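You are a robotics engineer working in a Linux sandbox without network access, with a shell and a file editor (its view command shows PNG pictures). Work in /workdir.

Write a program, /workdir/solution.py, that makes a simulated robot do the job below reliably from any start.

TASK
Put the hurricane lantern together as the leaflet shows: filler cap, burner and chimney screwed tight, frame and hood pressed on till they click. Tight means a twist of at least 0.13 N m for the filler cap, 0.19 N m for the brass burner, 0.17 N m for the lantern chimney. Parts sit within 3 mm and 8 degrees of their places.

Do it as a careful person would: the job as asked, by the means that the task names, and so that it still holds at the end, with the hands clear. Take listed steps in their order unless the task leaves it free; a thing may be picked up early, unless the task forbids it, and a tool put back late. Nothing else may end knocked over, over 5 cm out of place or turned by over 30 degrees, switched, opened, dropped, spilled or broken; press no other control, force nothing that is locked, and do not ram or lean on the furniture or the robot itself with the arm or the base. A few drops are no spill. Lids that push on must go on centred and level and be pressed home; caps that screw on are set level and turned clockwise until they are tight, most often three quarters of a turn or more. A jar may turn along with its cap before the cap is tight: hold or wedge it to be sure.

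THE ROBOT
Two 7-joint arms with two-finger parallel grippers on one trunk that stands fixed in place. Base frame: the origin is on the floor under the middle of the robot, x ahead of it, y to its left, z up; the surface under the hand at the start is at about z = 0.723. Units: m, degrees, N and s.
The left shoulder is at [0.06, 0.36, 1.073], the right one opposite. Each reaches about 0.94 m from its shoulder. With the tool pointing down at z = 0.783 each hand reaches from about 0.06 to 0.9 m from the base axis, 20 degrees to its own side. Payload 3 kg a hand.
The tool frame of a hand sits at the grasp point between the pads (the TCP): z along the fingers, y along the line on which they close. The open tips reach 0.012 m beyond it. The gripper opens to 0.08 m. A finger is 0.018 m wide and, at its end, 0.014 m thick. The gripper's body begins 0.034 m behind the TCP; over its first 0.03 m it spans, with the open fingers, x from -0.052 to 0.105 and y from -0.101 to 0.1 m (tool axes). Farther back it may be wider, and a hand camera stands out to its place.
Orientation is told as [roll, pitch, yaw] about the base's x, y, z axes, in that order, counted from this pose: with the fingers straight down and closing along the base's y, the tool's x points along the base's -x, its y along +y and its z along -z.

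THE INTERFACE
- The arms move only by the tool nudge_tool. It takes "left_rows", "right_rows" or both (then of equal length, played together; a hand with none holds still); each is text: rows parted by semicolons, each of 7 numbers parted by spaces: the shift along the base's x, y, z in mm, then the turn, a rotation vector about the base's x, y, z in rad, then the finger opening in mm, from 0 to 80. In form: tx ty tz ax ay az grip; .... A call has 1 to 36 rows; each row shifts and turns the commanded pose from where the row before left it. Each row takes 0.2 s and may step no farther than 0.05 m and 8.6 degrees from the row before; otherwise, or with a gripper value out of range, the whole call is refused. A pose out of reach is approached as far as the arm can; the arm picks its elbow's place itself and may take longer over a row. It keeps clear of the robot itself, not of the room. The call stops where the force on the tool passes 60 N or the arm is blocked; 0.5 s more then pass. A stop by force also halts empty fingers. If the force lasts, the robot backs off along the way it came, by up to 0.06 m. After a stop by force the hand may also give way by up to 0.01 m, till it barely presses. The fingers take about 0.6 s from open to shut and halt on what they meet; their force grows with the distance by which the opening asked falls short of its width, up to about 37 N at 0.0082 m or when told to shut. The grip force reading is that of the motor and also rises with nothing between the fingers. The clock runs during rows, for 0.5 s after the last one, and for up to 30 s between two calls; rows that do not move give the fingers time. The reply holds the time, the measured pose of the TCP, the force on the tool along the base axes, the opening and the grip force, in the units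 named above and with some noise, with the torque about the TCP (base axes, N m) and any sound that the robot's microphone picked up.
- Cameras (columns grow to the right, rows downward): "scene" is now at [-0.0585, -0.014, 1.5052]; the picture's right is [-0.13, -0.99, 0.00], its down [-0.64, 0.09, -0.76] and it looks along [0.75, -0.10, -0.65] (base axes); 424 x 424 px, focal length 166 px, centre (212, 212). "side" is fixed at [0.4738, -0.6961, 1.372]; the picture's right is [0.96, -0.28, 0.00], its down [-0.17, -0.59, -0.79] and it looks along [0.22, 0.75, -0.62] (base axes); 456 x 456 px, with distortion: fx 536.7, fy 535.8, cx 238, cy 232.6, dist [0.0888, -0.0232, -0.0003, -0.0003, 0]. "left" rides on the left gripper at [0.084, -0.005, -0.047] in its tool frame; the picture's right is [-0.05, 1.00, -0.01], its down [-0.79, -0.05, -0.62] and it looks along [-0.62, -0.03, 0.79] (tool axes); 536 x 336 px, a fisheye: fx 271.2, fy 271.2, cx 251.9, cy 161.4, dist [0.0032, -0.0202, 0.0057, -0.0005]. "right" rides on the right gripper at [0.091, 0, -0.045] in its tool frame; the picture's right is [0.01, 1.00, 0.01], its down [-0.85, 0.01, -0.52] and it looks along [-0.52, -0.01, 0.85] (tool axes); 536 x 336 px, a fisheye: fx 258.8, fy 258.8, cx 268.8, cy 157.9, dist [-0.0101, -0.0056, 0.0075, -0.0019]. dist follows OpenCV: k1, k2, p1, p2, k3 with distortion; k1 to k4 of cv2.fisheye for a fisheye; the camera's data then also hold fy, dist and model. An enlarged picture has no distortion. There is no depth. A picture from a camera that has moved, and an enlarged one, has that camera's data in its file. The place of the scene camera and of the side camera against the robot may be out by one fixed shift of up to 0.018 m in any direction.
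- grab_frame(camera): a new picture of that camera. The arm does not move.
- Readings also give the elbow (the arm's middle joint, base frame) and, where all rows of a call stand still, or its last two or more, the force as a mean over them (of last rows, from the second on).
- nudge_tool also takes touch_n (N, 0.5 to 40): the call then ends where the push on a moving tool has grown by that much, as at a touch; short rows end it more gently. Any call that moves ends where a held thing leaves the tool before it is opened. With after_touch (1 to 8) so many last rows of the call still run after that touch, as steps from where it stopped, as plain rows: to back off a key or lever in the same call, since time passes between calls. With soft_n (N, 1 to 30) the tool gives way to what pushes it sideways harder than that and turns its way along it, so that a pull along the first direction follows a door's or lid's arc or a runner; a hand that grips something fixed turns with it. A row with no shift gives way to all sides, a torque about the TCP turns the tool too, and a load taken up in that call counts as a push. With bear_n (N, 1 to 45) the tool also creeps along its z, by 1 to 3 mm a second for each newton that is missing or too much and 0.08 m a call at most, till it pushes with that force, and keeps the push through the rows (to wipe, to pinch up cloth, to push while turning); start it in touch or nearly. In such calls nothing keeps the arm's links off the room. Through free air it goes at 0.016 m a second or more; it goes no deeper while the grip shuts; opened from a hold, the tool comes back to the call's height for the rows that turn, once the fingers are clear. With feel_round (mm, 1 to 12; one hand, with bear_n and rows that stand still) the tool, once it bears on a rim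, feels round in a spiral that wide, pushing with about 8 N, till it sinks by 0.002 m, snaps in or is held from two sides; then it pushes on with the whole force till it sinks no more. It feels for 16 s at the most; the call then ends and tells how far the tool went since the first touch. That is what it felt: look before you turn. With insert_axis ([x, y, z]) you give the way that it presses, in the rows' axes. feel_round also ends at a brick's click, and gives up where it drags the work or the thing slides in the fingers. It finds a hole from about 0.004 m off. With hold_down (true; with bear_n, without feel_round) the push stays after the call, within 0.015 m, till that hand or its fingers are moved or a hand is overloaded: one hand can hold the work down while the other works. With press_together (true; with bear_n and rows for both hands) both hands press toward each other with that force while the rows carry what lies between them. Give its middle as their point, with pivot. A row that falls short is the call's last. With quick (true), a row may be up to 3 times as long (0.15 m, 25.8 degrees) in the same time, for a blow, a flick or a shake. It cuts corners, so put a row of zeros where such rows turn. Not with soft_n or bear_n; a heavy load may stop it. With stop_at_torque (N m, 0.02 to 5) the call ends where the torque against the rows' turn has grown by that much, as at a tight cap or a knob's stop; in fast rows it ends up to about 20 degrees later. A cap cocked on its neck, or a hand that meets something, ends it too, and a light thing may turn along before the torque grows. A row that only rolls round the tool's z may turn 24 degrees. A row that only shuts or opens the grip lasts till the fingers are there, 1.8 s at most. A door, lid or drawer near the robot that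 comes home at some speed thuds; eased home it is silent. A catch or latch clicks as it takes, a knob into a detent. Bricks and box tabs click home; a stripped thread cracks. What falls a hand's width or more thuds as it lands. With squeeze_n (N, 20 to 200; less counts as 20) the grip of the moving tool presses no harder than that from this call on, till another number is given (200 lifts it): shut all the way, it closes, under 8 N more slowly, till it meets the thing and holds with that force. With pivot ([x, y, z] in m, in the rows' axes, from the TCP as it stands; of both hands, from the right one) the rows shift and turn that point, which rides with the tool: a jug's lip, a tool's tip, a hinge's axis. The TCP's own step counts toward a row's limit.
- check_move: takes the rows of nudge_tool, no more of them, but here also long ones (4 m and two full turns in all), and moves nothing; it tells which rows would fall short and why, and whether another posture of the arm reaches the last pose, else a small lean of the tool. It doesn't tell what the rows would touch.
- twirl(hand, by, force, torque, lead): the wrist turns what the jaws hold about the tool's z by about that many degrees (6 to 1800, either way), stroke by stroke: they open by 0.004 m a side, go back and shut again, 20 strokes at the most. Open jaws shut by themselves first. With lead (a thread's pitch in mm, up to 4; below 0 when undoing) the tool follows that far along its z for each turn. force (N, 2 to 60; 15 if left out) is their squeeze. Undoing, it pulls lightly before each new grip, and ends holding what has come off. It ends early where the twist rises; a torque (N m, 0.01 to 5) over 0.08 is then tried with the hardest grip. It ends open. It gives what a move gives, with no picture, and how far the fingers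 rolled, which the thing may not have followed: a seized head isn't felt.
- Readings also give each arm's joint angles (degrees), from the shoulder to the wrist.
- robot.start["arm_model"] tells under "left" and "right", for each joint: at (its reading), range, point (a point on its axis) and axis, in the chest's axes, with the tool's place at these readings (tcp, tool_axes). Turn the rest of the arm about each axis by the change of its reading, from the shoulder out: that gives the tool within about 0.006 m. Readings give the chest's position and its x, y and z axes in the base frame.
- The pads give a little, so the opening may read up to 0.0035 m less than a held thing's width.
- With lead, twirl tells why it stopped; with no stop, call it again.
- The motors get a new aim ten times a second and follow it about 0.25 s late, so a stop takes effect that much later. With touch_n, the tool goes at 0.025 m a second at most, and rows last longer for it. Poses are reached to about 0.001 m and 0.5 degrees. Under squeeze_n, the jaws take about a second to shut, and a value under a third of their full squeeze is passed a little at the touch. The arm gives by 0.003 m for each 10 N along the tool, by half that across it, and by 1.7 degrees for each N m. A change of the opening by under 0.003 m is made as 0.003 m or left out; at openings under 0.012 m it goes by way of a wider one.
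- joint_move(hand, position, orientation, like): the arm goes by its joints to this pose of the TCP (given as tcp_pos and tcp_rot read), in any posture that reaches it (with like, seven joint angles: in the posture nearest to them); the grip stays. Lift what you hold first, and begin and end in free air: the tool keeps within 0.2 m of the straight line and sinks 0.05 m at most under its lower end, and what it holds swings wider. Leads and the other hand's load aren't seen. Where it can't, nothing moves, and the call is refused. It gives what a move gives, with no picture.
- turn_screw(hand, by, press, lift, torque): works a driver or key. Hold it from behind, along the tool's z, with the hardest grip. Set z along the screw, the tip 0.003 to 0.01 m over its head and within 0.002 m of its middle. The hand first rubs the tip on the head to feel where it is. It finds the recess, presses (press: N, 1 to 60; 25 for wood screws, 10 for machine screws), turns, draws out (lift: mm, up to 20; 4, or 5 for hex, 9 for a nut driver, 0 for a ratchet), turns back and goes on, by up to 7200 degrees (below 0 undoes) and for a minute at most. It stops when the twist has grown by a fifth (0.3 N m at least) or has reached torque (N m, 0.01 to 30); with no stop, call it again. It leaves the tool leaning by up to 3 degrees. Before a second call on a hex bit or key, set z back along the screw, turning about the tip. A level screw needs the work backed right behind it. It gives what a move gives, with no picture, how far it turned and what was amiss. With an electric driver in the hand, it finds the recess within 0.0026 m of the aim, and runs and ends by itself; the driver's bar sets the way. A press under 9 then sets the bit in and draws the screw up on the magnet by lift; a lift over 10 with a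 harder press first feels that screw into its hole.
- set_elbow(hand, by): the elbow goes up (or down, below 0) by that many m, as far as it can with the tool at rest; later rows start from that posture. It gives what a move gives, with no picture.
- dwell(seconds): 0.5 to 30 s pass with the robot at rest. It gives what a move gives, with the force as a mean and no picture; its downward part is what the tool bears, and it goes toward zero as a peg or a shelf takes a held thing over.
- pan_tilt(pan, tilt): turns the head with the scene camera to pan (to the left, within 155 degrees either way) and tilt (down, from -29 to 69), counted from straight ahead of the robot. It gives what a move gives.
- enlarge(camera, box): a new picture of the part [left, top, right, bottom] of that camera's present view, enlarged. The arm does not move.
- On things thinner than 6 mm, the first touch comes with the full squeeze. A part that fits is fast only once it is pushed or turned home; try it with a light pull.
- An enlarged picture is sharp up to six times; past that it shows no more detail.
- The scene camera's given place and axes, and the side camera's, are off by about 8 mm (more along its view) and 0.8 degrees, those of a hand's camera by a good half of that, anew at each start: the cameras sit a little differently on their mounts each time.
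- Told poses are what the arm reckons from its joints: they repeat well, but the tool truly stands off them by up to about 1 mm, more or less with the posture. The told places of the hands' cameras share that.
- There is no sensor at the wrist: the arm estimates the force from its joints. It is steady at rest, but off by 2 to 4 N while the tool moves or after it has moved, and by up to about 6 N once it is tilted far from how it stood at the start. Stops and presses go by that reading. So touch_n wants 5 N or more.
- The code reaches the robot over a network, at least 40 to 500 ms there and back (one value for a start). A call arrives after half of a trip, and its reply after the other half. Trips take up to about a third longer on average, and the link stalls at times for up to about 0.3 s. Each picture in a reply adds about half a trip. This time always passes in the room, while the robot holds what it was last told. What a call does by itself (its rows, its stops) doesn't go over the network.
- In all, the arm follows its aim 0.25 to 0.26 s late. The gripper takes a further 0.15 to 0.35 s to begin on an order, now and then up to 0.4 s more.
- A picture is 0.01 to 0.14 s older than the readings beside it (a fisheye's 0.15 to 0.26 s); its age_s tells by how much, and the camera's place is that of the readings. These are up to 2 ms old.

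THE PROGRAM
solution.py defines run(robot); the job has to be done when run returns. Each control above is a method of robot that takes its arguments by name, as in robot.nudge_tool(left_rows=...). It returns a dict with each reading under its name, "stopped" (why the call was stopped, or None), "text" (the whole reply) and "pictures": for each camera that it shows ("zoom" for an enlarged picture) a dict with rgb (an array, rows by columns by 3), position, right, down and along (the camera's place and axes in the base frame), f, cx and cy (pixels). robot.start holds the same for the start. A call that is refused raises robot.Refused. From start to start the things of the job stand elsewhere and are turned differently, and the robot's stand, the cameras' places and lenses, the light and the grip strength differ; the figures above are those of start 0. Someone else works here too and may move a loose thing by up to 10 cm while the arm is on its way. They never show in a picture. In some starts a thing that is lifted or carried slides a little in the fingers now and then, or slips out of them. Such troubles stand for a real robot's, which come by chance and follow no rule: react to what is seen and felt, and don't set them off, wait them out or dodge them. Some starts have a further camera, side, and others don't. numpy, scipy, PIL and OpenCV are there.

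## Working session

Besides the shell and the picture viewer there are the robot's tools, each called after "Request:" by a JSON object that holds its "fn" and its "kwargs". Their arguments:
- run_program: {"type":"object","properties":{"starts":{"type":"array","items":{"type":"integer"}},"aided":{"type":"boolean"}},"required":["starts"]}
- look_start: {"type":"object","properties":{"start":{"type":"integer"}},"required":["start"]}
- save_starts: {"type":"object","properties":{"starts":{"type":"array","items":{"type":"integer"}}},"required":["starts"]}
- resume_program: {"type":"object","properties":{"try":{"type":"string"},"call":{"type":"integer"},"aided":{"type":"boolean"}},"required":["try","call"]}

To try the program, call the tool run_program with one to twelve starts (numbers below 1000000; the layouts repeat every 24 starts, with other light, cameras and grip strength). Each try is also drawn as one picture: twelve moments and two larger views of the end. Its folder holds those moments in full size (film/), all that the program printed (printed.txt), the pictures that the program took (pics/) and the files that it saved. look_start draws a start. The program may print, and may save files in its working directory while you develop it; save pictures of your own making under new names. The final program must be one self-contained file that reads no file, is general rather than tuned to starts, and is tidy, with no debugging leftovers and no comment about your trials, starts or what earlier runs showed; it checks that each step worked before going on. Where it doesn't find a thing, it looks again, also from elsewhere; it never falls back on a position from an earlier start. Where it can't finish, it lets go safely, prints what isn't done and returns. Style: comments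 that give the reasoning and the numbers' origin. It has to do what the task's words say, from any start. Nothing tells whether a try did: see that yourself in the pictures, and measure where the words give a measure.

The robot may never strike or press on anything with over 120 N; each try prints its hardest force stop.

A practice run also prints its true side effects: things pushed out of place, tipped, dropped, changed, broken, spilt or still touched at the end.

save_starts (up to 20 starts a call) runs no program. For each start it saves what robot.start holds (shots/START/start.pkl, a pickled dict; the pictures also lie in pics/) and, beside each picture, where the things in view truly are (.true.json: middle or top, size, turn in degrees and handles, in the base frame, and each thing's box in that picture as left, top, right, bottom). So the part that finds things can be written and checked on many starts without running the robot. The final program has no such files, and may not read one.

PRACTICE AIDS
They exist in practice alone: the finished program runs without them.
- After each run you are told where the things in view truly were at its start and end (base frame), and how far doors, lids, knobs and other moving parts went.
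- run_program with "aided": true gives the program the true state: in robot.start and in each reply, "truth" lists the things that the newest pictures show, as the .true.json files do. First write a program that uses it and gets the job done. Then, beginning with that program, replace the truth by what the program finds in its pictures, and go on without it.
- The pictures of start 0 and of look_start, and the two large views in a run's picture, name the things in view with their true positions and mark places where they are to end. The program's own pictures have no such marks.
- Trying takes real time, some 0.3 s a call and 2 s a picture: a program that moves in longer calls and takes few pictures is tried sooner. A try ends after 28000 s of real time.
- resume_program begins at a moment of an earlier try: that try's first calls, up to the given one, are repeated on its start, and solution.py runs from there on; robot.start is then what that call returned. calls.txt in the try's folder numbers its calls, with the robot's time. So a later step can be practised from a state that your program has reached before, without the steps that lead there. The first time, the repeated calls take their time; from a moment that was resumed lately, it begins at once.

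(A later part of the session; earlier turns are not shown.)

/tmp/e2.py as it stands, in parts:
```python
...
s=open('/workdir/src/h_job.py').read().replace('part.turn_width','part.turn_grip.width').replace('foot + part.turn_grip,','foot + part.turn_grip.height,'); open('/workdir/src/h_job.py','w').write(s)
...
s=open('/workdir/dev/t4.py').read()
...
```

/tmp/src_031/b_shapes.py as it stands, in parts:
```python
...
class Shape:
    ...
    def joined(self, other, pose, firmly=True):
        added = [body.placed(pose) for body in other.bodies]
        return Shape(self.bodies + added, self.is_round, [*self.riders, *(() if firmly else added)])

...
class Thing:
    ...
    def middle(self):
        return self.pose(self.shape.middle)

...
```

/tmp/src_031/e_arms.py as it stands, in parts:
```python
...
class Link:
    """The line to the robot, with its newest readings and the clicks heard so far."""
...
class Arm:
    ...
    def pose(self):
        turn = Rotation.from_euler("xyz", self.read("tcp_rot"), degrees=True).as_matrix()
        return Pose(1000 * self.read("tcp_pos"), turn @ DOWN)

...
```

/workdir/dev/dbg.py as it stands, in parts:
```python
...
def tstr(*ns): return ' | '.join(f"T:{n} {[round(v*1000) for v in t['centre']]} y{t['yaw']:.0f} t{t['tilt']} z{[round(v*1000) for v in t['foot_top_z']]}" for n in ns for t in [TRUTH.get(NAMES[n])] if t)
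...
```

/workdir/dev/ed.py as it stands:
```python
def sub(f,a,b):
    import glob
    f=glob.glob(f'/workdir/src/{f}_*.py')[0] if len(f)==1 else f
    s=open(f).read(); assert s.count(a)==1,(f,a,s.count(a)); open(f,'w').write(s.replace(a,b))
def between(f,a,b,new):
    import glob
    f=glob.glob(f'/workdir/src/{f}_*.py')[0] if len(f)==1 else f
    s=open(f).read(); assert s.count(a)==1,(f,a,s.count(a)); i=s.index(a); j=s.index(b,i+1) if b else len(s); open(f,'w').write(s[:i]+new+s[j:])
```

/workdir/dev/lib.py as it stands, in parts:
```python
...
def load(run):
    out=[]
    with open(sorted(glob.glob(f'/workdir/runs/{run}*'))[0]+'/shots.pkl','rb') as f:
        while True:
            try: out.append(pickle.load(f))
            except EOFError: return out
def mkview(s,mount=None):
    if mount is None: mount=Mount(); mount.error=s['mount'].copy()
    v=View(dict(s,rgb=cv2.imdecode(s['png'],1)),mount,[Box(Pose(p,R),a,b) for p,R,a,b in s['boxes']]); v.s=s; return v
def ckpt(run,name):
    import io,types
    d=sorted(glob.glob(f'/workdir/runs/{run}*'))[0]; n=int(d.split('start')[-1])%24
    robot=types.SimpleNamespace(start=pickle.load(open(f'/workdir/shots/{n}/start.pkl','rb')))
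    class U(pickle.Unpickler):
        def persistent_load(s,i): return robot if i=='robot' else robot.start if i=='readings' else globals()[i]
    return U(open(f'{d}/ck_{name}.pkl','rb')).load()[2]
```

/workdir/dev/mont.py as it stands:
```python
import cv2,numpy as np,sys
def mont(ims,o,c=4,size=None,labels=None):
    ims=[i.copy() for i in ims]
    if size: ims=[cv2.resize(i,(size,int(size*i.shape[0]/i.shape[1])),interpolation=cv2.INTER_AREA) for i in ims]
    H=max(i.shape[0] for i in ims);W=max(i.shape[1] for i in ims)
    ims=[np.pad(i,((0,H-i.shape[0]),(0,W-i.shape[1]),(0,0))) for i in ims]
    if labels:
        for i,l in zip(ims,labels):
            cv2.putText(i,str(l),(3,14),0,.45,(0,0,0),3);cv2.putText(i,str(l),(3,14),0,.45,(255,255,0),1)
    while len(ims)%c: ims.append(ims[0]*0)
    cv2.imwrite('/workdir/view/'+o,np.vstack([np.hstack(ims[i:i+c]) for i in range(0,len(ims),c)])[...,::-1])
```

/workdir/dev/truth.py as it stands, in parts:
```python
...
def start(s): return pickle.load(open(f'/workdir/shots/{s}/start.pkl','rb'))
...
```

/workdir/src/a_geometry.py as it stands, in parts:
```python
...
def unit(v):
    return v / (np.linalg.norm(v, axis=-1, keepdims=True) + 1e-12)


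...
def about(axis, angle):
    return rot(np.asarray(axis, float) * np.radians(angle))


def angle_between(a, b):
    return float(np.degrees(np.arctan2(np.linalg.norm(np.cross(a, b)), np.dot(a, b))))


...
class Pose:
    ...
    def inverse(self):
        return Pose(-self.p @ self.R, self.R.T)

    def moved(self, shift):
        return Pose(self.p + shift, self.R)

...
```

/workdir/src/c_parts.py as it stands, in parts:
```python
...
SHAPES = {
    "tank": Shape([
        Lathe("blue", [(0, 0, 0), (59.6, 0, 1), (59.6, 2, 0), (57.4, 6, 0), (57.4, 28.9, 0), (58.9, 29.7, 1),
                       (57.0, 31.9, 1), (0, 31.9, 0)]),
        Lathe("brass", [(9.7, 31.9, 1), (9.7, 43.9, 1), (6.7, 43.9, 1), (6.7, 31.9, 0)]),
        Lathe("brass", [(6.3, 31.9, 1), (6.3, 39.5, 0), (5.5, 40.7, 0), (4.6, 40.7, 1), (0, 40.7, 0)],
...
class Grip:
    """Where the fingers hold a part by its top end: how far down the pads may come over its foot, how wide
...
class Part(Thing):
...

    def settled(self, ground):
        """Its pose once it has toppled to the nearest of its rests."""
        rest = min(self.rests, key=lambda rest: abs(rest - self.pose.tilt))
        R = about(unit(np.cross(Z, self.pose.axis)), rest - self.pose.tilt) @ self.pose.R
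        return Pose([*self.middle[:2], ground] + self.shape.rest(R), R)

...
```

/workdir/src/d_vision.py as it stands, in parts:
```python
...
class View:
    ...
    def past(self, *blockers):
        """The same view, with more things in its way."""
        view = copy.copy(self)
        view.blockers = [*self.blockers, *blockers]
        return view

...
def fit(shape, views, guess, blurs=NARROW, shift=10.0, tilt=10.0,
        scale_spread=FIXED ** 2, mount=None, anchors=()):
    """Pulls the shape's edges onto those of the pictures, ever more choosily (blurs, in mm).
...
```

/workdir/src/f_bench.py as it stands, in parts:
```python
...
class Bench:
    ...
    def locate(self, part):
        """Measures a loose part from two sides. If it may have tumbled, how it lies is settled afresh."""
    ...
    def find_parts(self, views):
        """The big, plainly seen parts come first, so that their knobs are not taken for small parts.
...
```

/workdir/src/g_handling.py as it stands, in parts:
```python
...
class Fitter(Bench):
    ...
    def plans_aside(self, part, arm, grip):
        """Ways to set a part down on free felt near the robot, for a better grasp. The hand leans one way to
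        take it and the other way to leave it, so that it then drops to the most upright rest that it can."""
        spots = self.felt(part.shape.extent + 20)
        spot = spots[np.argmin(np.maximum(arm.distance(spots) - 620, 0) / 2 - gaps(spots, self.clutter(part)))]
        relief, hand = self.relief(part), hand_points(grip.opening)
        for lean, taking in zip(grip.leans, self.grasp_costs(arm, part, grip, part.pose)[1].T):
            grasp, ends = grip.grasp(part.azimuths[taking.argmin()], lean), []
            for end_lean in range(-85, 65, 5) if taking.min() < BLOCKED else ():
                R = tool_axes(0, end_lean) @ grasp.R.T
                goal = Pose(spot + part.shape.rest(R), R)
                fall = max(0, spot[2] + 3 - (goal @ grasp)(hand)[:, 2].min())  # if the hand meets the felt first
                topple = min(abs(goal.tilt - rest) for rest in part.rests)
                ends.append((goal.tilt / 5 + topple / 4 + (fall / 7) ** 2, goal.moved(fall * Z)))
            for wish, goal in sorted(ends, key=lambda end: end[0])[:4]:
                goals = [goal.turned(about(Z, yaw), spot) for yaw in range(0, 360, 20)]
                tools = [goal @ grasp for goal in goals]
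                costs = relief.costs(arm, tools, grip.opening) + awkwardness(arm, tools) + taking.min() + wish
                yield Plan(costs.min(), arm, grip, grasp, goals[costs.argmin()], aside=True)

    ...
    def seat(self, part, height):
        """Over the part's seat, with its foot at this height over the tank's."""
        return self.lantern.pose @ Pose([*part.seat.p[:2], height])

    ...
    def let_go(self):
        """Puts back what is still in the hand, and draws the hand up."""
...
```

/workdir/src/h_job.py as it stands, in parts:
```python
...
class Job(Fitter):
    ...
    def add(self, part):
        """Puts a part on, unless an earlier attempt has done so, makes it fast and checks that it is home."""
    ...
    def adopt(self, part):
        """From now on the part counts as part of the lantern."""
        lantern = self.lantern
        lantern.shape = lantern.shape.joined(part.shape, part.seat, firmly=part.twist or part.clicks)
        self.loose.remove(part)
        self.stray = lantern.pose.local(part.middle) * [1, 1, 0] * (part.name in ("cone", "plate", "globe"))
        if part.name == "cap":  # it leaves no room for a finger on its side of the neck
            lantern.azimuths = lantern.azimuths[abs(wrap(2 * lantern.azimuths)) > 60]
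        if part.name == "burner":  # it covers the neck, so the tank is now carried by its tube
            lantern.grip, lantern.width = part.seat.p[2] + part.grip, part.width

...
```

```bash
cd /workdir/dev && python3 - <<'E'
from ed import *
sub('h','lantern.grip, lantern.width = part.seat.p[2] + part.grip, part.width','lantern.grips = [Grip(1.0, part.seat.p[2] + part.grips[0].height, part.grips[0].width)]')
E
(python3 t5.py 25 > /tmp/a.txt 2>&1 & python3 t5.py 38 > /tmp/b.txt 2>&1; wait; tail -n +6 /tmp/a.txt /tmp/b.txt)
```

```text
==> /tmp/a.txt <==
wick 86 at [884. 238.] | l w12 45@-33>85@-63 c1533 1s
wick 86 at [669. 248.] | l w12 14@17>-72@102 c21 1s
wick 86 at [679. 332.] | l w12 -1@-117>0@-2 c21 t85 f2 | l w12 14@178>-72@102 c23 2s
cone 95 at [679. 218.] | l w46 38@27>-60@77 c2 t0 f0 | l w46 0@3>0@-17 c0 3s
cone 180 at [694. 145.] | l w46 40@42>-45@56 c21 t95 f0 | r w46 35@-0>-60@119 c3 t0 f0 | l w46 0@-2>0@-17 c0 5s
plate 0 at [795. 116.] | l w18 0@6>0@-4 c0 1s
plate 180 at [747. 263.] | l w21 0@35>0@-5 c36 t180 f0 | l w21 0@-5>0@-5 c36 t180 f0 | l w21 0@-5>0@-5 c36 t180 f0 | l w21 0@-5>0@-5 c36 t180 f0 | l w21 0@-5>0@-5 c36 t180 f0 10s
globe 82 at [ 729. -145.] | l w48 18@-89>-70@76 c4 t2 f0 | l w48 0@2>0@-2 c0 3s
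globe 103 at [697. 217.] | l w67 36@-118>-70@76 c4 t0 f8 | l w48 0@2>0@-2 c0 3s
globe 180 at [ 760. -104.] | l w67 30@-8>-70@76 c19 t80 f1 | r w48 22@21>-60@-97 c2 t0 f-0 | r w48 0@7>0@2 c0 4s
guard 90 at [662.  98.] | l w3 30@-50>-60@55 c2 t0 f0 | l w3 0@-6>0@-5 c0 2s
frame 74 at [ 790. -256.] | r w35 -54@123>20@-28 c2 0s
frame 74 at [ 783. -141.] | r w35 -2@107>72@-28 c4 0s
frame 74 at [688. 145.] | l w35 -14@34>60@28 c2 0s
chimney 90 at [ 632. -153.] | l w45 23@-84>-65@-122 c7 t7 f5 | l w45 0@-2>0@-2 c0 3s
chimney 155 at [859. 215.] | l w45 35@-0>-30@-2 c19 t90 f0 | r w45 -60@119>30@-49 c3 t0 f-0 | r w45 0@41>0@2 c0 4s
chimney 180 at [ 662. -160.] | r w45 -60@-60>30@-50 c20 t90 f-0 | r w45 18@131>-65@131 c12 t7 f5 | r w45 0@41>0@2 c0 4s
hood 128 at [ 789. -136.] | r w54 -60@-111>35@-50 c20 t35 f8 | r w18 0@-4>0@2 c0 2s
hood 180 at [ 826. -246.] | r w54 20@-3>-35@89 c27 t125 f-0 | r w54 -2@90>-5@-9 c26 t125 f-0 | r w54 28@-9>-60@130 c21 t40 f4 | r w18 0@-4>0@2 c0 5s

==> /tmp/b.txt <==
wick 86 at [870.  62.] | l w13 46@-98>-72@-107 c772 1s
wick 86 at [845.  51.] | l w13 86@71>0@-63 cinf 1s
wick 86 at [743. -83.] | r w13 -30@-84>60@48 c362 1s
cone 95 at [875. 176.] | l w50 35@-16>-60@66 c2 t0 f0 | l w50 0@6>0@-18 c0 2s
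cone 180 at [852.  69.] | l w50 40@-46>-45@-52 c21 t95 f0 | l w50 35@-54>-60@66 c2 t0 f0 | l w50 0@6>0@-18 c0 4s
plate 0 at [676. 293.] | l w19 0@26>0@-5 c0 1s
plate 180 at [800. 263.] | l w23 0@1>0@5 c36 t180 f0 | l w23 0@5>0@5 c36 t180 f0 | l w23 0@5>0@5 c36 t180 f0 | l w23 0@5>0@5 c36 t180 f0 | l w23 0@5>0@5 c36 t180 f0 9s
globe 82 at [882.  67.] | r w51 -44@-180>40@-43 c6 t0 f-0 | l w51 0@2>0@-3 c0 2s
globe 103 at [742. 302.] | l w72 33@-77>-70@87 c3 t0 f6 | l w51 0@-2>0@-3 c0 2s
globe 180 at [768. -72.] | l w72 40@20>-60@86 c19 t80 f0 | l w51 -22@-89>60@-93 c2 t0 f0 | l w51 0@-2>0@-3 c0 4s
guard 90 at [ 834. -207.] | r w3 -45@-32>55@-25 c22 t30 f2 | l w3 0@4>0@-6 c0 1s
frame 74 at [ 800. -151.] | r w38 -34@100>40@-27 c2 0s
frame 74 at [ 763. -168.] | r w38 -34@84>40@-27 c2 0s
frame 74 at [852. 219.] | l w38 74@-139>0@27 cinf 0s
chimney 90 at [833. 183.] | l w48 15@-155>-65@66 c17 t25 f10 | l w48 0@6>0@-3 c0 2s
chimney 155 at [850. 303.] | l w48 34@-110>-50@65 c21 t90 f0 | l w48 -50@-113>35@-54 c6 t5 f1 | l w48 0@6>0@-3 c0 4s
chimney 180 at [857. 321.] | l w48 30@-12>-60@65 c21 t90 f0 | l w48 -50@-113>35@-54 c6 t5 f1 | l w48 0@6>0@-3 c0 4s
hood 128 at [852. 207.] | l w58 12@-44>15@9 c26 t125 f0 | l w58 18@-171>-65@68 c25 t45 f7 | l w20 0@-6>0@-3 c0 3s
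hood 180 at [728. 398.] | l w58 30@28>-25@-11 c27 t125 f0 | l w58 31@-20>-60@68 c20 t40 f2 | l w20 0@-6>0@-3 c0 4s
```

```bash
cd /workdir/dev && python3 - <<'E'
from ed import *
sub('g','''                topple = min(abs(goal.tilt - rest) for rest in part.rests)
                ends.append((goal.tilt / 5 + topple / 4 + (fall / 7) ** 2, goal.moved(fall * Z)))
''','''                rest = part.rest_near(goal.tilt + 14)  # with a margin, since the parts' balance is a guess
                ends.append((rest / 4 + abs(goal.tilt - rest) / 6 + (fall / 8) ** 2, goal.moved(fall * Z)))
''')
sub('c','''        rest = min(self.rests, key=lambda rest: abs(rest - self.pose.tilt))
        R = about(unit(np.cross(Z, self.pose.axis)), rest - self.pose.tilt) @ self.pose.R
''','''        R = about(unit(np.cross(Z, self.pose.axis)), self.rest_near(self.pose.tilt) - self.pose.tilt) @ self.pose.R
''')
sub('c','''    def settled(self, ground):''','''    def rest_near(self, tilt):
        return min(self.rests, key=lambda rest: abs(rest - tilt))

    def settled(self, ground):''')
E
(python3 t5.py 25 > /tmp/a.txt 2>&1 & python3 t5.py 38 > /tmp/b.txt 2>&1; wait; grep -h "^plate\|^hood\|^cap\|^burner" /tmp/a.txt /tmp/b.txt)
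cat > x2.py <<'E'
# harness: no screwing, every part is dropped once on its way
ATTEMPTS=4; DROPPED=set(); RNG=[None]; ONLY=None
Job.screw=lambda s,p:None
_mp=make_parts
def make_parts(scale):
    P={p.name:p for p in _mp(scale)}
    for n,m in(('cap',None),('burner','wick'),('chimney','hood')):
        d=P[n].lowered-P[n].seat.p[2]; P[n].seat.p[2]+=d
        if m: P[m].seat.p[2]+=d; P[m].entry+=d; P[m].lowered+=d
    return list(P.values())
_insp=Job.inspect
def _xinsp(self,part,leeway=2.): return _insp(self,part,7 if part.twist or part.name in('wick','hood') else leeway)
Job.inspect=_xinsp
_mt=Job.move_tank
Job.move_tank=lambda s:_mt(s) if len(s.loose)==10 else None
_c2=Link.call
def _xcall(self,name,**k):
    j=JOB[0]
    if RNG[0] is None: RNG[0]=np.random.default_rng(int(self.robot.start['pictures']['left']['f']*1000))
    if name=='nudge_tool' and j.load and j.load.name not in DROPPED and who()[0]=='travel' and (not ONLY or j.load.name in ONLY):
        DROPPED.add(j.load.name); key=j.arm.name+'_rows'; rows=k[key].split(';'); n=RNG[0].integers(0,max(1,len(rows)-3))
        rows=rows[:n]+[r.rsplit(' ',1)[0]+' %.1f'%min(80,j.arm.width+9) for r in rows[n:n+4]]
        log('DROP',j.load.name,n,len(k[key].split(';'))); _c2(self,name,**{key:';'.join(rows)})
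        r=_c2(self,name,**{key:'0 0 25 0 0 0 %s;'%rows[-1].split()[-1]*2+'0 0 0 0 0 0 0'}); r['stopped']='the held thing left the tool'; return r
    return _c2(self,name,**k)
Link.call=_xcall
_p2=Job.persist
def _xp(self,name,step):
    try: _p2(self,name,step)
    except Trouble:
        log('!! FAILED',name)
        if name not in('cap','wick','guard','globe'): raise
        self.let_go(); p=next(p for p in self.loose if p.name==name); self.loose.remove(p)
        if p.pose: self.stands.shape=self.stands.shape.joined(p.shape,self.stands.pose.inverse()@p.pose)
Job.persist=_xp
_sv=Job.survey
def _xsv(self,v):
    try: _sv(self,v)
    finally: log('!! LIES',tstr(self.loose[0].name if len(DROPPED)>1 else 'tank'),'rel',(1000*(np.array(TRUTH[NAMES[self.loose[0].name]]['centre'])-TRUTH[NAMES['tank']]['centre'])).round())
Job.survey=_xsv
E
cat > t6.py <<'E'
# offline: find + locate of fallen parts (run 033)
from lib import *
import lib
for run in sys.argv[1:]:
    S=load(run); job=ckpt(run,'end'); sc=[s for s in S if s['tag'].startswith('scan')]; k=max(i for i,s in enumerate(S) if s['tag'].startswith('scan')); T=S[-1]['truth']
    M={a.name:a.mount for a in job.arms}; V=[mkview(s,M[s['cam']]) for s in sc[-36:-20]]
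    job.loose=make_parts(job.lantern.shape.radius/SHAPES['tank'].radius)[1:]; t0=time.time(); job.find_parts([v.past(job.lantern) for v in V]); print(run,'%.0fs'%(time.time()-t0))
    for p in job.loose:
        t=T[p.name]; e=lambda:'%.0f t%.0f'%(np.linalg.norm(p.middle-1000*np.array(t['centre'])),p.pose.tilt) if p.pose else 'none'; o='  %s t%d z%.0f: %s'%(p.name,t['tilt'],t['centre'][2]*1000,e())
        C=[mkview(s,M[s['cam']]) for s in S[k+1:] if s['part']==p.name]
        if p.pose and C:
            job.look_round=lambda *a:C; p.handled=True; t0=time.time()
            try: job.locate(p); o+=' -> '+e()
            except Trouble as x: o+=' -> '+str(x)
            o+=' %.0fs'%(time.time()-t0)
        print(o,end=';',flush=True)
    print()
E
(python3 t6.py 033_start24 033_start25 033_start44 > /tmp/a.txt 2>&1 & python3 t6.py 033_start28 033_start31 > /tmp/b.txt 2>&1; wait; cat /tmp/a.txt /tmp/b.txt)
```

```text
cap 88 at [757. 214.] | l w21 -28@-77>30@-40 c9 t30 f0 | l w21 0@5>0@-1 c0 2s
cap 180 at [662. 243.] | l w21 30@44>-50@60 c26 t100 f1 | l w21 28@61>-60@120 c4 t0 f7 | l w21 0@0>0@-1 c0 5s
burner 90 at [ 744. -200.] | r w14 23@79>-72@107 c780 1s
burner 128 at [ 707. -102.] | l w32 -12@-165>-50@57 c27 t90 f0 | r w14 30@-1>-60@128 c3 t0 f-0 | r w14 0@24>0@2 c0 5s
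burner 180 at [685. 217.] | l w32 -60@-108>30@38 c25 t90 f0 | l w14 30@-143>-60@-102 c3 t0 f0 | l w14 0@3>0@-2 c0 4s
plate 0 at [795. 116.] | l w18 0@6>0@-4 c0 1s
plate 180 at [747. 263.] | l w21 30@20>-75@75 c17 t75 f8 | l w18 0@-0>0@-4 c0 2s
hood 128 at [ 789. -136.] | r w54 -60@-111>30@-50 c9 t40 f-0 | r w18 0@-4>0@2 c0 2s
hood 180 at [ 826. -246.] | r w54 30@-49>-20@70 c34 t130 f-0 | r w54 18@70>-60@130 c14 t50 f1 | r w18 0@-4>0@2 c0 4s
cap 88 at [693. 280.] | l w23 28@-173>-55@66 c5 t5 f0 | l w23 0@6>0@-1 c0 2s
cap 180 at [759. 409.] | l w23 30@-15>-50@65 c28 t100 f0 | l w23 16@67>-60@66 c5 t12 f5 | l w23 0@6>0@-1 c0 4s
burner 90 at [753. 289.] | l w15 23@73>-70@66 c4 t2 f4 | l w15 0@6>0@-3 c0 2s
burner 128 at [824. 250.] | l w34 -15@-77>30@-54 c24 t90 f0 | l w15 -40@-52>40@-53 c4 t10 f3 | l w15 0@6>0@-3 c0 4s
burner 180 at [ 765. -132.] | l w34 -50@-176>35@-54 c30 t95 f7 | l w15 -40@-52>40@-53 c4 t10 f3 | l w15 0@6>0@-3 c0 3s
plate 0 at [676. 293.] | l w19 0@26>0@-5 c0 1s
plate 180 at [800. 263.] | l w23 -50@93>55@-74 c25 t75 f25 | l w19 0@-0>0@-5 c0 2s
hood 128 at [852. 207.] | l w58 12@-44>10@9 c33 t130 f0 | l w58 18@-171>-60@68 c12 t50 f0 | l w20 0@-6>0@-3 c0 4s
hood 180 at [728. 398.] | l w58 30@28>-20@-11 c33 t130 f0 | l w58 31@-20>-60@68 c9 t40 f2 | l w20 0@-6>0@-3 c0 4s
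033_start24 37s
  cap t0 z730: 1 t5 -> 1 t0 2s;  burner t0 z744: 1 t1 -> 1 t0 2s;  wick t96 z731: 3 t92 -> 2 t96 3s;  cone t0 z753: 1 t1 -> 1 t0 3s;  plate t180 z727: 1 t179 -> 1 t179 4s;  globe t103 z761: 260 t3 -> it is not where it was seen 0s;  guard t0 z752: 1 t2 -> 1 t0 4s;  frame t75 z748: 0 t75 -> 1 t75 3s;  chimney t0 z745: none;  hood t0 z60: 868 t40;
033_start25 68s
  cap t88 z743: 446 t89 -> it is not where it was seen 0s;  burner t90 z749: 1 t90 -> 1 t90 2s;  wick t85 z738: 1 t86 -> 1 t86 3s;  cone t90 z756: 2 t90 -> 2 t90 4s;  plate t0 z730: 2 t0 -> 1 t0 5s;  globe t0 z767: 2 t1 -> 1 t0 2s;  guard t0 z755: 1 t1 -> 1 t0 4s;  frame t75 z751: 1 t74 -> 1 t75 3s;  chimney t0 z748: 1 t0 -> 1 t0 3s;  hood t128 z747: 1 t128 -> 2 t128 3s;
033_start44 34s
  cap t0 z734: 1 t1 -> 1 t0 1s;  burner t0 z742: 1 t0 -> 2 t0 3s;  wick t90 z733: 675 t3 -> it is not where it was seen 0s;  cone t0 z751: 1 t0 -> 2 t0 3s;  plate t10 z738: 1 t9 -> 2 t9 4s;  globe t0 z763: 1 t0 -> 1 t0 3s;  guard t0 z751: 2 t0 -> 2 t0 3s;  frame t73 z745: 1 t73 -> 2 t73 3s;  chimney t0 z743: 2 t0 -> 1 t0 4s;  hood t129 z742: 1 t129 -> 2 t129 3s;
033_start28 57s
  cap t88 z738: 494 t70 -> it is not where it was seen 0s;  burner t90 z736: 752 t91 -> it is not where it was seen 0s;  wick t85 z733: 2 t84 -> 1 t86 3s;  cone t0 z751: 2 t0 -> 2 t0 3s;  plate t22 z740: 1 t22 -> 1 t22 3s;  globe t82 z761: 486 t90 -> it is not where it was seen 0s;  guard t0 z750: 2 t0 -> 2 t0 4s;  frame t71 z743: 2 t70 -> 2 t71 3s;  chimney t155 z744: 1 t155 -> 1 t155 3s;  hood t129 z742: 3 t129 -> 2 t129 2s;
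033_start31 136s
  cap t88 z737: 699 t82 -> it is not where it was seen 0s;  burner t90 z750: 1 t89 -> 1 t90 3s;  wick t85 z12: 1776 t162;  cone t100 z750: 3 t99 -> 0 t100 3s;  plate t19 z744: 1 t19 -> 1 t19 4s;  globe t103 z766: 1 t102 -> 1 t103 2s;  guard t90 z46: 856 t135;  frame t73 z751: 1 t73 -> 1 t73 3s;  chimney t0 z749: 1 t0 -> 0 t0 4s;  hood t0 z740: 1 t1 -> 0 t0 2s;
```

```bash
cd /workdir/dev && cat > t7.py <<'E'
# per-stage merits true(false) in run 033
from lib import *
import lib
for run in sys.argv[1:]:
  for sl in (slice(-36,-20),slice(-20,None)):
    S=load(run); job=ckpt(run,'end'); sc=[s for s in S if s['tag'].startswith('scan')]; T=S[-1]['truth']
    M={a.name:a.mount for a in job.arms}; V=[mkview(s,M[s['cam']]) for s in sc[sl]]
    job.loose=[p for p in make_parts(job.lantern.shape.radius/SHAPES['tank'].radius)[1:] if T[p.name]['centre'][2]>.6]; t0=time.time()
    rec={}; g0=job.guesses; cur=[]
    def gs(part,views):
        for l,v,P in g0(part,views):
            rec.setdefault(part.name,[]).append([]); cur[:]=[part,l]; yield l,v,P
    def spy(*a,**kw):
        F=fit(*a,**kw); p,l=cur; rec[p.name][-1].append((l*F.support/p.clarity*.7**(angle_between(F.pose.axis,a[2].axis)/20),np.linalg.norm(F.pose(p.shape.middle)-np.array(T[p.name]['centre'])*1000),F.pose(p.shape.middle))); return F
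    job.guesses=gs; lib.fit=spy; job.find_parts([v.past(job.lantern) for v in V]); o=[]; lib.fit=fit
    for p in job.loose:
        e=np.linalg.norm((p.middle-np.array(T[p.name]['centre'])*1000)) if p.pose else 999
        if e>5 or T[p.name]['tilt']>80: o.append('%s%s %s'%('!!!%s'%(p.middle[:2].round() if p.pose else '') if e>5 else '',p.name[:4],'/'.join('%.0f(%.0f)'%(100*max([m for m,d,_ in r if d<25],default=0),100*max([m for m,d,_ in r if d>=25],default=0)) for r in rec[p.name])))
    print(run[-2:],' | '.join(o),'%.0fs'%(time.time()-t0),flush=True)
E
(python3 t7.py 033_start24 033_start25 033_start44 > /tmp/a.txt 2>&1 & python3 t7.py 033_start28 033_start31 > /tmp/b.txt 2>&1; wait; cat /tmp/a.txt /tmp/b.txt)
```

```text
24 wick 0(43)/0(21)/55(24) | plat 36(10)/37(10)/0(17)/108(20) | !!![991. -69.]glob 33(36)/0(58) 20s
24 wick 0(40)/0(14)/51(21)/24(21) | plat 28(13)/34(11)/0(18)/99(20) | !!![494.  41.]glob 30(35)/0(45)/92(97) 44s
25 !!![ 752. -482.]cap 21(33)/0(0)/61(81) | burn 20(27)/0(0)/76(38) | wick 0(33)/0(12)/68(36) | cone 16(29)/0(33)/55(29)/39(44) | hood 18(28)/0(21)/87(28) 64s
25 cap 26(30)/0(0)/57(44) | burn 23(35)/0(0)/66(27) | wick 0(24)/0(17)/72(24) | cone 16(28)/0(29)/57(42) | hood 21(25)/0(20)/85(25) 41s
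44 !!![ 739. -460.]wick 0(36)/0(18)/0(30)/0(34) | hood 0(21)/0(24)/71(29) 34s
44 !!!wick 0(26)/0(16)/0(22)/0(22) | hood 23(28)/0(21)/67(30) 37s
28 !!![ 785. -429.]cap 32(30)/0(0)/32(40)/23(59) | !!![ 751. -450.]burn 0(25)/0(0)/0(45)/0(45) | wick 0(34)/0(20)/87(24) | !!![680. 435.]glob 0(41)/0(44)/0(82) | chim 35(0)/0(24)/74(0) | hood 16(25)/0(20)/54(30)/40(30) 52s
28 !!!cap 34(20)/0(0)/34(34)/32(18) | !!![ 750. -449.]burn 0(19)/0(0)/0(40)/0(21) | wick 0(32)/0(18)/88(26) | !!![ 512. -139.]glob 21(36)/0(43)/0(140) | chim 31(0)/0(19)/94(0) | hood 24(27)/0(22)/71(31) 56s
31 !!![ 835. -362.]cap 0(33)/0(0)/0(64) | burn 19(23)/0(0)/55(28) | cone 20(22)/0(25)/63(46) | glob 30(39)/0(40)/101(96) 46s
31 !!![ 837. -350.]cap 0(40)/0(0)/0(39)/0(51) | burn 24(19)/0(0)/60(21) | cone 19(32)/0(24)/65(33) | !!![796. 670.]glob 24(40)/0(34)/84(118) 54s
```

```bash
cd /workdir && ls && wc -l src/*.py && cat build.sh && cat src/a_geometry.py src/b_shapes.py
```

```text
__pycache__
build.sh
dev
pics
runs
shots
solution.py
src
start0
view
  101 src/a_geometry.py
  178 src/b_shapes.py
  159 src/c_parts.py
  293 src/d_vision.py
  242 src/e_arms.py
  324 src/f_bench.py
  269 src/g_handling.py
  181 src/h_job.py
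 1747 total
#!/bin/bash
cd /workdir; (for f in src/[a-y]_*.py "$@"; do cat $f; echo; echo; done) > solution.py; python3 -m py_compile solution.py
import collections
import copy
import functools
import itertools
import re

import cv2
import numpy as np
from scipy.spatial import cKDTree
from scipy.spatial.transform import Rotation

# --------------------------------------------------------------------------------------
# Geometry. Lengths are in mm and angles in degrees, except where the robot is called.
# --------------------------------------------------------------------------------------

X, Y, Z = np.eye(3)
DOWN = np.diag([-1.0, 1.0, -1.0])  # the tool's axes at roll = pitch = yaw = 0


def unit(v):
    return v / (np.linalg.norm(v, axis=-1, keepdims=True) + 1e-12)


def rot(vector):
    return Rotation.from_rotvec(vector).as_matrix()


def rotvec(matrix):
    return Rotation.from_matrix(matrix).as_rotvec()


def about(axis, angle):
    return rot(np.asarray(axis, float) * np.radians(angle))


def angle_between(a, b):
    return float(np.degrees(np.arctan2(np.linalg.norm(np.cross(a, b)), np.dot(a, b))))


def swing(a, b):
    """The smallest rotation that takes direction a to direction b."""
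    axis = np.cross(a, b)
    if np.linalg.norm(axis) < 1e-9:
        axis = np.cross(a, X if abs(unit(a)[0]) < 0.9 else Y)
    return about(unit(axis), angle_between(a, b))


def heading(v):
    return float(np.degrees(np.arctan2(v[1], v[0])))


def wrap(angle):
    return (angle + 180.0) % 360.0 - 180.0


def tool_axes(yaw, lean=0.0):
    """Fingers down, then leaned about their closing line away from the hand's camera."""
    return about(Z, yaw) @ about(Y, -lean) @ DOWN


class Pose:
    """A rigid placement: origin p, axes in the columns of R."""

    def __init__(self, p=(0, 0, 0), R=np.eye(3)):
        self.p = np.array(p, float)
        self.R = np.array(R, float)

    def __matmul__(self, other):
        return Pose(self.p + self.R @ other.p, self.R @ other.R)

    def __call__(self, points):
        return np.asarray(points) @ self.R.T + self.p

    def local(self, points):
        return (np.asarray(points) - self.p) @ self.R

    def inverse(self):
        return Pose(-self.p @ self.R, self.R.T)

    def moved(self, shift):
        return Pose(self.p + shift, self.R)

    def turned(self, R, centre):
        return Pose(centre + R @ (self.p - centre), R @ self.R)

    def toward(self, other, share):
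        return Pose(self.p + share * (other.p - self.p),
                    rot(share * rotvec(other.R @ self.R.T)) @ self.R)

    def gap(self, other):
        """Distance and angle to another pose."""
        return (float(np.linalg.norm(other.p - self.p)),
                float(np.degrees(np.linalg.norm(rotvec(other.R @ self.R.T)))))

    @property
    def axis(self):
        return self.R[:, 2]

    @property
    def tilt(self):
        return angle_between(self.axis, Z)
# --------------------------------------------------------------------------------------
# Shapes. Every part is a set of turned bodies, so its outline and its creases can be
# worked out for any point of view.
# --------------------------------------------------------------------------------------

class Lathe:
    """A body of revolution. The profile (radius, height, is a visible crease) runs
    anticlockwise round the material."""

    def __init__(self, colour, profile, pose=Pose()):
        self.colour, self.pose = colour, pose
        self.profile = np.array(profile, float)
        self.r, self.z = self.profile[:, 0], self.profile[:, 1]
        self.crease = self.profile[:, 2] > 0
        self.dr, self.dz = np.diff(self.r), np.diff(self.z)
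        self.length = np.hypot(self.dr, self.dz)
        self.nr, self.nz = self.dz / self.length, -self.dr / self.length
        self.offset = self.nr * self.r[:-1] + self.nz * self.z[:-1]

    def placed(self, pose):
        return Lathe(self.colour, self.profile, pose @ self.pose)

    def scaled(self, scale):
        return Lathe(self.colour, self.profile * [scale, scale, 1], Pose(scale * self.pose.p, self.pose.R))

    def edges(self, eye, spacing):
        """Points and tangents of the outline and of the creases that face the eye."""
        e = self.pose.local(eye)
        rho, phi = np.hypot(e[0], e[1]) + 1e-9, np.arctan2(e[1], e[0])
        bias = self.nz * e[2] - self.offset
        last = len(self.length) - 1

        counts = np.rint(2 * np.pi * self.r / spacing).astype(int)
        ring = np.repeat(np.arange(len(counts)), counts)
        turn = 2 * np.pi * (np.arange(len(ring)) - (np.cumsum(counts) - counts)[ring]) / counts[ring]
        before, after = np.maximum(ring - 1, 0), np.minimum(ring, last)
        seen_before = (self.nr[before] * rho * np.cos(turn) + bias[before] > 0) & (ring > 0)
        seen_after = (self.nr[after] * rho * np.cos(turn) + bias[after] > 0) & (ring <= last)
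        convex = self.dr[before] * self.dz[after] - self.dz[before] * self.dr[after] > 0
        keep = np.where(self.crease[ring], seen_before | seen_after, convex & (seen_before != seen_after))
        ring, turn = ring[keep], turn[keep] + phi
        points = [np.c_[self.r[ring] * np.cos(turn), self.r[ring] * np.sin(turn), self.z[ring]]]
        tangents = [np.c_[-np.sin(turn), np.cos(turn), 0 * turn]]

        grazed = np.abs(bias) < np.abs(self.nr) * rho
        counts = np.rint(self.length / spacing).astype(int) * grazed
        side = np.repeat(np.arange(len(counts)), counts)
        along = (np.arange(len(side)) - (np.cumsum(counts) - counts)[side] + 0.5) / counts[side]
        r, z = self.r[side] + along * self.dr[side], self.z[side] + along * self.dz[side]
        for sign in (-1, 1):
            turn = phi + sign * np.arccos(-bias[side] / (self.nr[side] * rho))
            points.append(np.c_[r * np.cos(turn), r * np.sin(turn), z])
            tangents.append(unit(np.c_[self.dr[side] * np.cos(turn), self.dr[side] * np.sin(turn), self.dz[side]]))
        return self.pose(np.vstack(points)), np.vstack(tangents) @ self.pose.R.T

    def hides(self, points, eye):
        """Which points have this body between them and the eye (rays against cones)."""
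        p = self.pose.local(points)
        d = unit(self.pose.local(eye) - p)
        px, py, pz, dx, dy, dz = (v[:, None] for v in (*p.T, *d.T))
        k, w = self.nr ** 2, self.offset - self.nz * pz
        a = k * (dx * dx + dy * dy) - (self.nz * dz) ** 2 + 1e-12
        b = k * (px * dx + py * dy) + w * self.nz * dz
        root = np.sqrt(np.maximum(b * b - a * (k * (px * px + py * py) - w * w), 0))
        hidden = np.zeros(len(p), bool)
        for t in ((-b - root) / a, (-b + root) / a):
            r, z = np.hypot(px + t * dx, py + t * dy) - self.r[:-1], pz + t * dz - self.z[:-1]
            along = (r * self.dr + z * self.dz) / self.length ** 2
            on_face = (np.abs(r * self.nr + z * self.nz) < 0.01) & (along >= 0) & (along <= 1)
            hidden |= (on_face & (t > 0.5)).any(1)
        return hidden

    def surface(self, spacing):
        """Evenly spread points of the surface."""
        points = []
        for j, length in enumerate(self.length):
            for along in np.linspace(0, 1, 2 + int(length / spacing))[min(j, 1):]:
                r, z = self.r[j] + along * self.dr[j], self.z[j] + along * self.dz[j]
                turn = np.linspace(0, 2 * np.pi, max(4, int(2 * np.pi * r / spacing)), endpoint=False)
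                points.append(np.c_[r * np.cos(turn), r * np.sin(turn), np.full(len(turn), z)])
        return self.pose(np.vstack(points))


def ring(colour, inner, outer, low, high, pose=Pose()):
    return Lathe(colour, [(inner, low, 1), (outer, low, 1), (outer, high, 1), (inner, high, 1), (inner, low, 0)], pose)


def tube(colour, radius, path):
    """A bent tube as a chain of cylinders."""
    path = np.array(path, float)
    return [Lathe(colour, [(radius, 0, 0), (radius, np.linalg.norm(b - a), 0)], Pose(a, swing(Z, b - a)))
            for a, b in zip(path, path[1:])]


class Lines:
    """Bare straight edges, for things that are not turned."""
    colour = "clear"

    def __init__(self, lines):
        self.lines = np.array(lines, float)

    def edges(self, eye=None, spacing=None):
        first, run = self.lines[:, :1], np.diff(self.lines, axis=1)
        points = first + np.linspace(0.08, 0.92, 12)[:, None] * run
        return points.reshape(-1, 3), unit(run[:, 0]).repeat(12, 0)

    def surface(self, spacing):
        return self.edges()[0]


class Shape:
    """A rigid thing's form. Its origin is the middle of its foot, with z up along its axis.
    Riders sit on it with play: they take up room and hide its edges, but tell nothing of its pose."""

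    def __init__(self, bodies, is_round=True, riders=()):
        self.bodies, self.is_round, self.riders = bodies, is_round, riders
        surfaces = [body.surface(3.0) for body in bodies]
        self.cloud = np.vstack(surfaces)
        self.height = self.cloud[:, 2].max()
        self.middle = self.height / 2 * Z
        self.radius = np.hypot(self.cloud[:, 0], self.cloud[:, 1]).max()
        self.extent = np.linalg.norm(self.cloud - self.middle, axis=1).max()
        # Its most telling colour, and a dozen points that have it.
        colours = [body.colour for body in bodies]
        self.colour = next((colour for colour in ("blue", "brass") if colour in colours), "plain")
        swatch = np.vstack([points for points, colour in zip(surfaces, colours) if self.colour in (colour, "plain")])
        self.swatch = swatch[np.random.default_rng(0).choice(len(swatch), 12)]

    def scaled(self, scale):
        return Shape([body.scaled(scale) for body in self.bodies], self.is_round)

    def joined(self, other, pose, firmly=True):
        added = [body.placed(pose) for body in other.bodies]
        return Shape(self.bodies + added, self.is_round, [*self.riders, *(() if firmly else added)])

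    def core(self):
        """The bodies on its axis, which look the same however it is turned."""
        return Shape([body for body in self.bodies if np.hypot(*body.pose.p[:2]) < 5])

    def rest(self, R):
        """From the point of the ground under its middle to its origin, when it rests turned so."""
        return np.r_[-(R @ self.middle)[:2], -(self.cloud @ R[2]).min()]

    def unhidden(self, points, eye):
        seen = np.ones(len(points), bool)
        for body in self.bodies:
            if body.colour != "clear":
                seen[seen] = ~body.hides(points[seen], eye)
        return seen

    def edges(self, eye, spacing):
        edges = [body.edges(eye, spacing) for body in self.bodies if body not in self.riders]
        points, tangents = map(np.vstack, zip(*edges))
        seen = self.unhidden(points, eye)
        return points[seen], tangents[seen]


class Thing:
    """A shape at a pose; the pose is None while it is not known."""

    def __init__(self, shape, pose=None):
        self.shape, self.pose = shape, pose

    @property
    def middle(self):
        return self.pose(self.shape.middle)

    @property
    def cloud(self):
        return self.pose(self.shape.cloud)

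    @property
    def propped(self):
        """Neither standing nor lying, it must have its top end against something."""
        return 30 < self.pose.tilt < 68

    def hides(self, points, eye):
        return ~self.shape.unhidden(self.pose.local(points), self.pose.local(eye))
```

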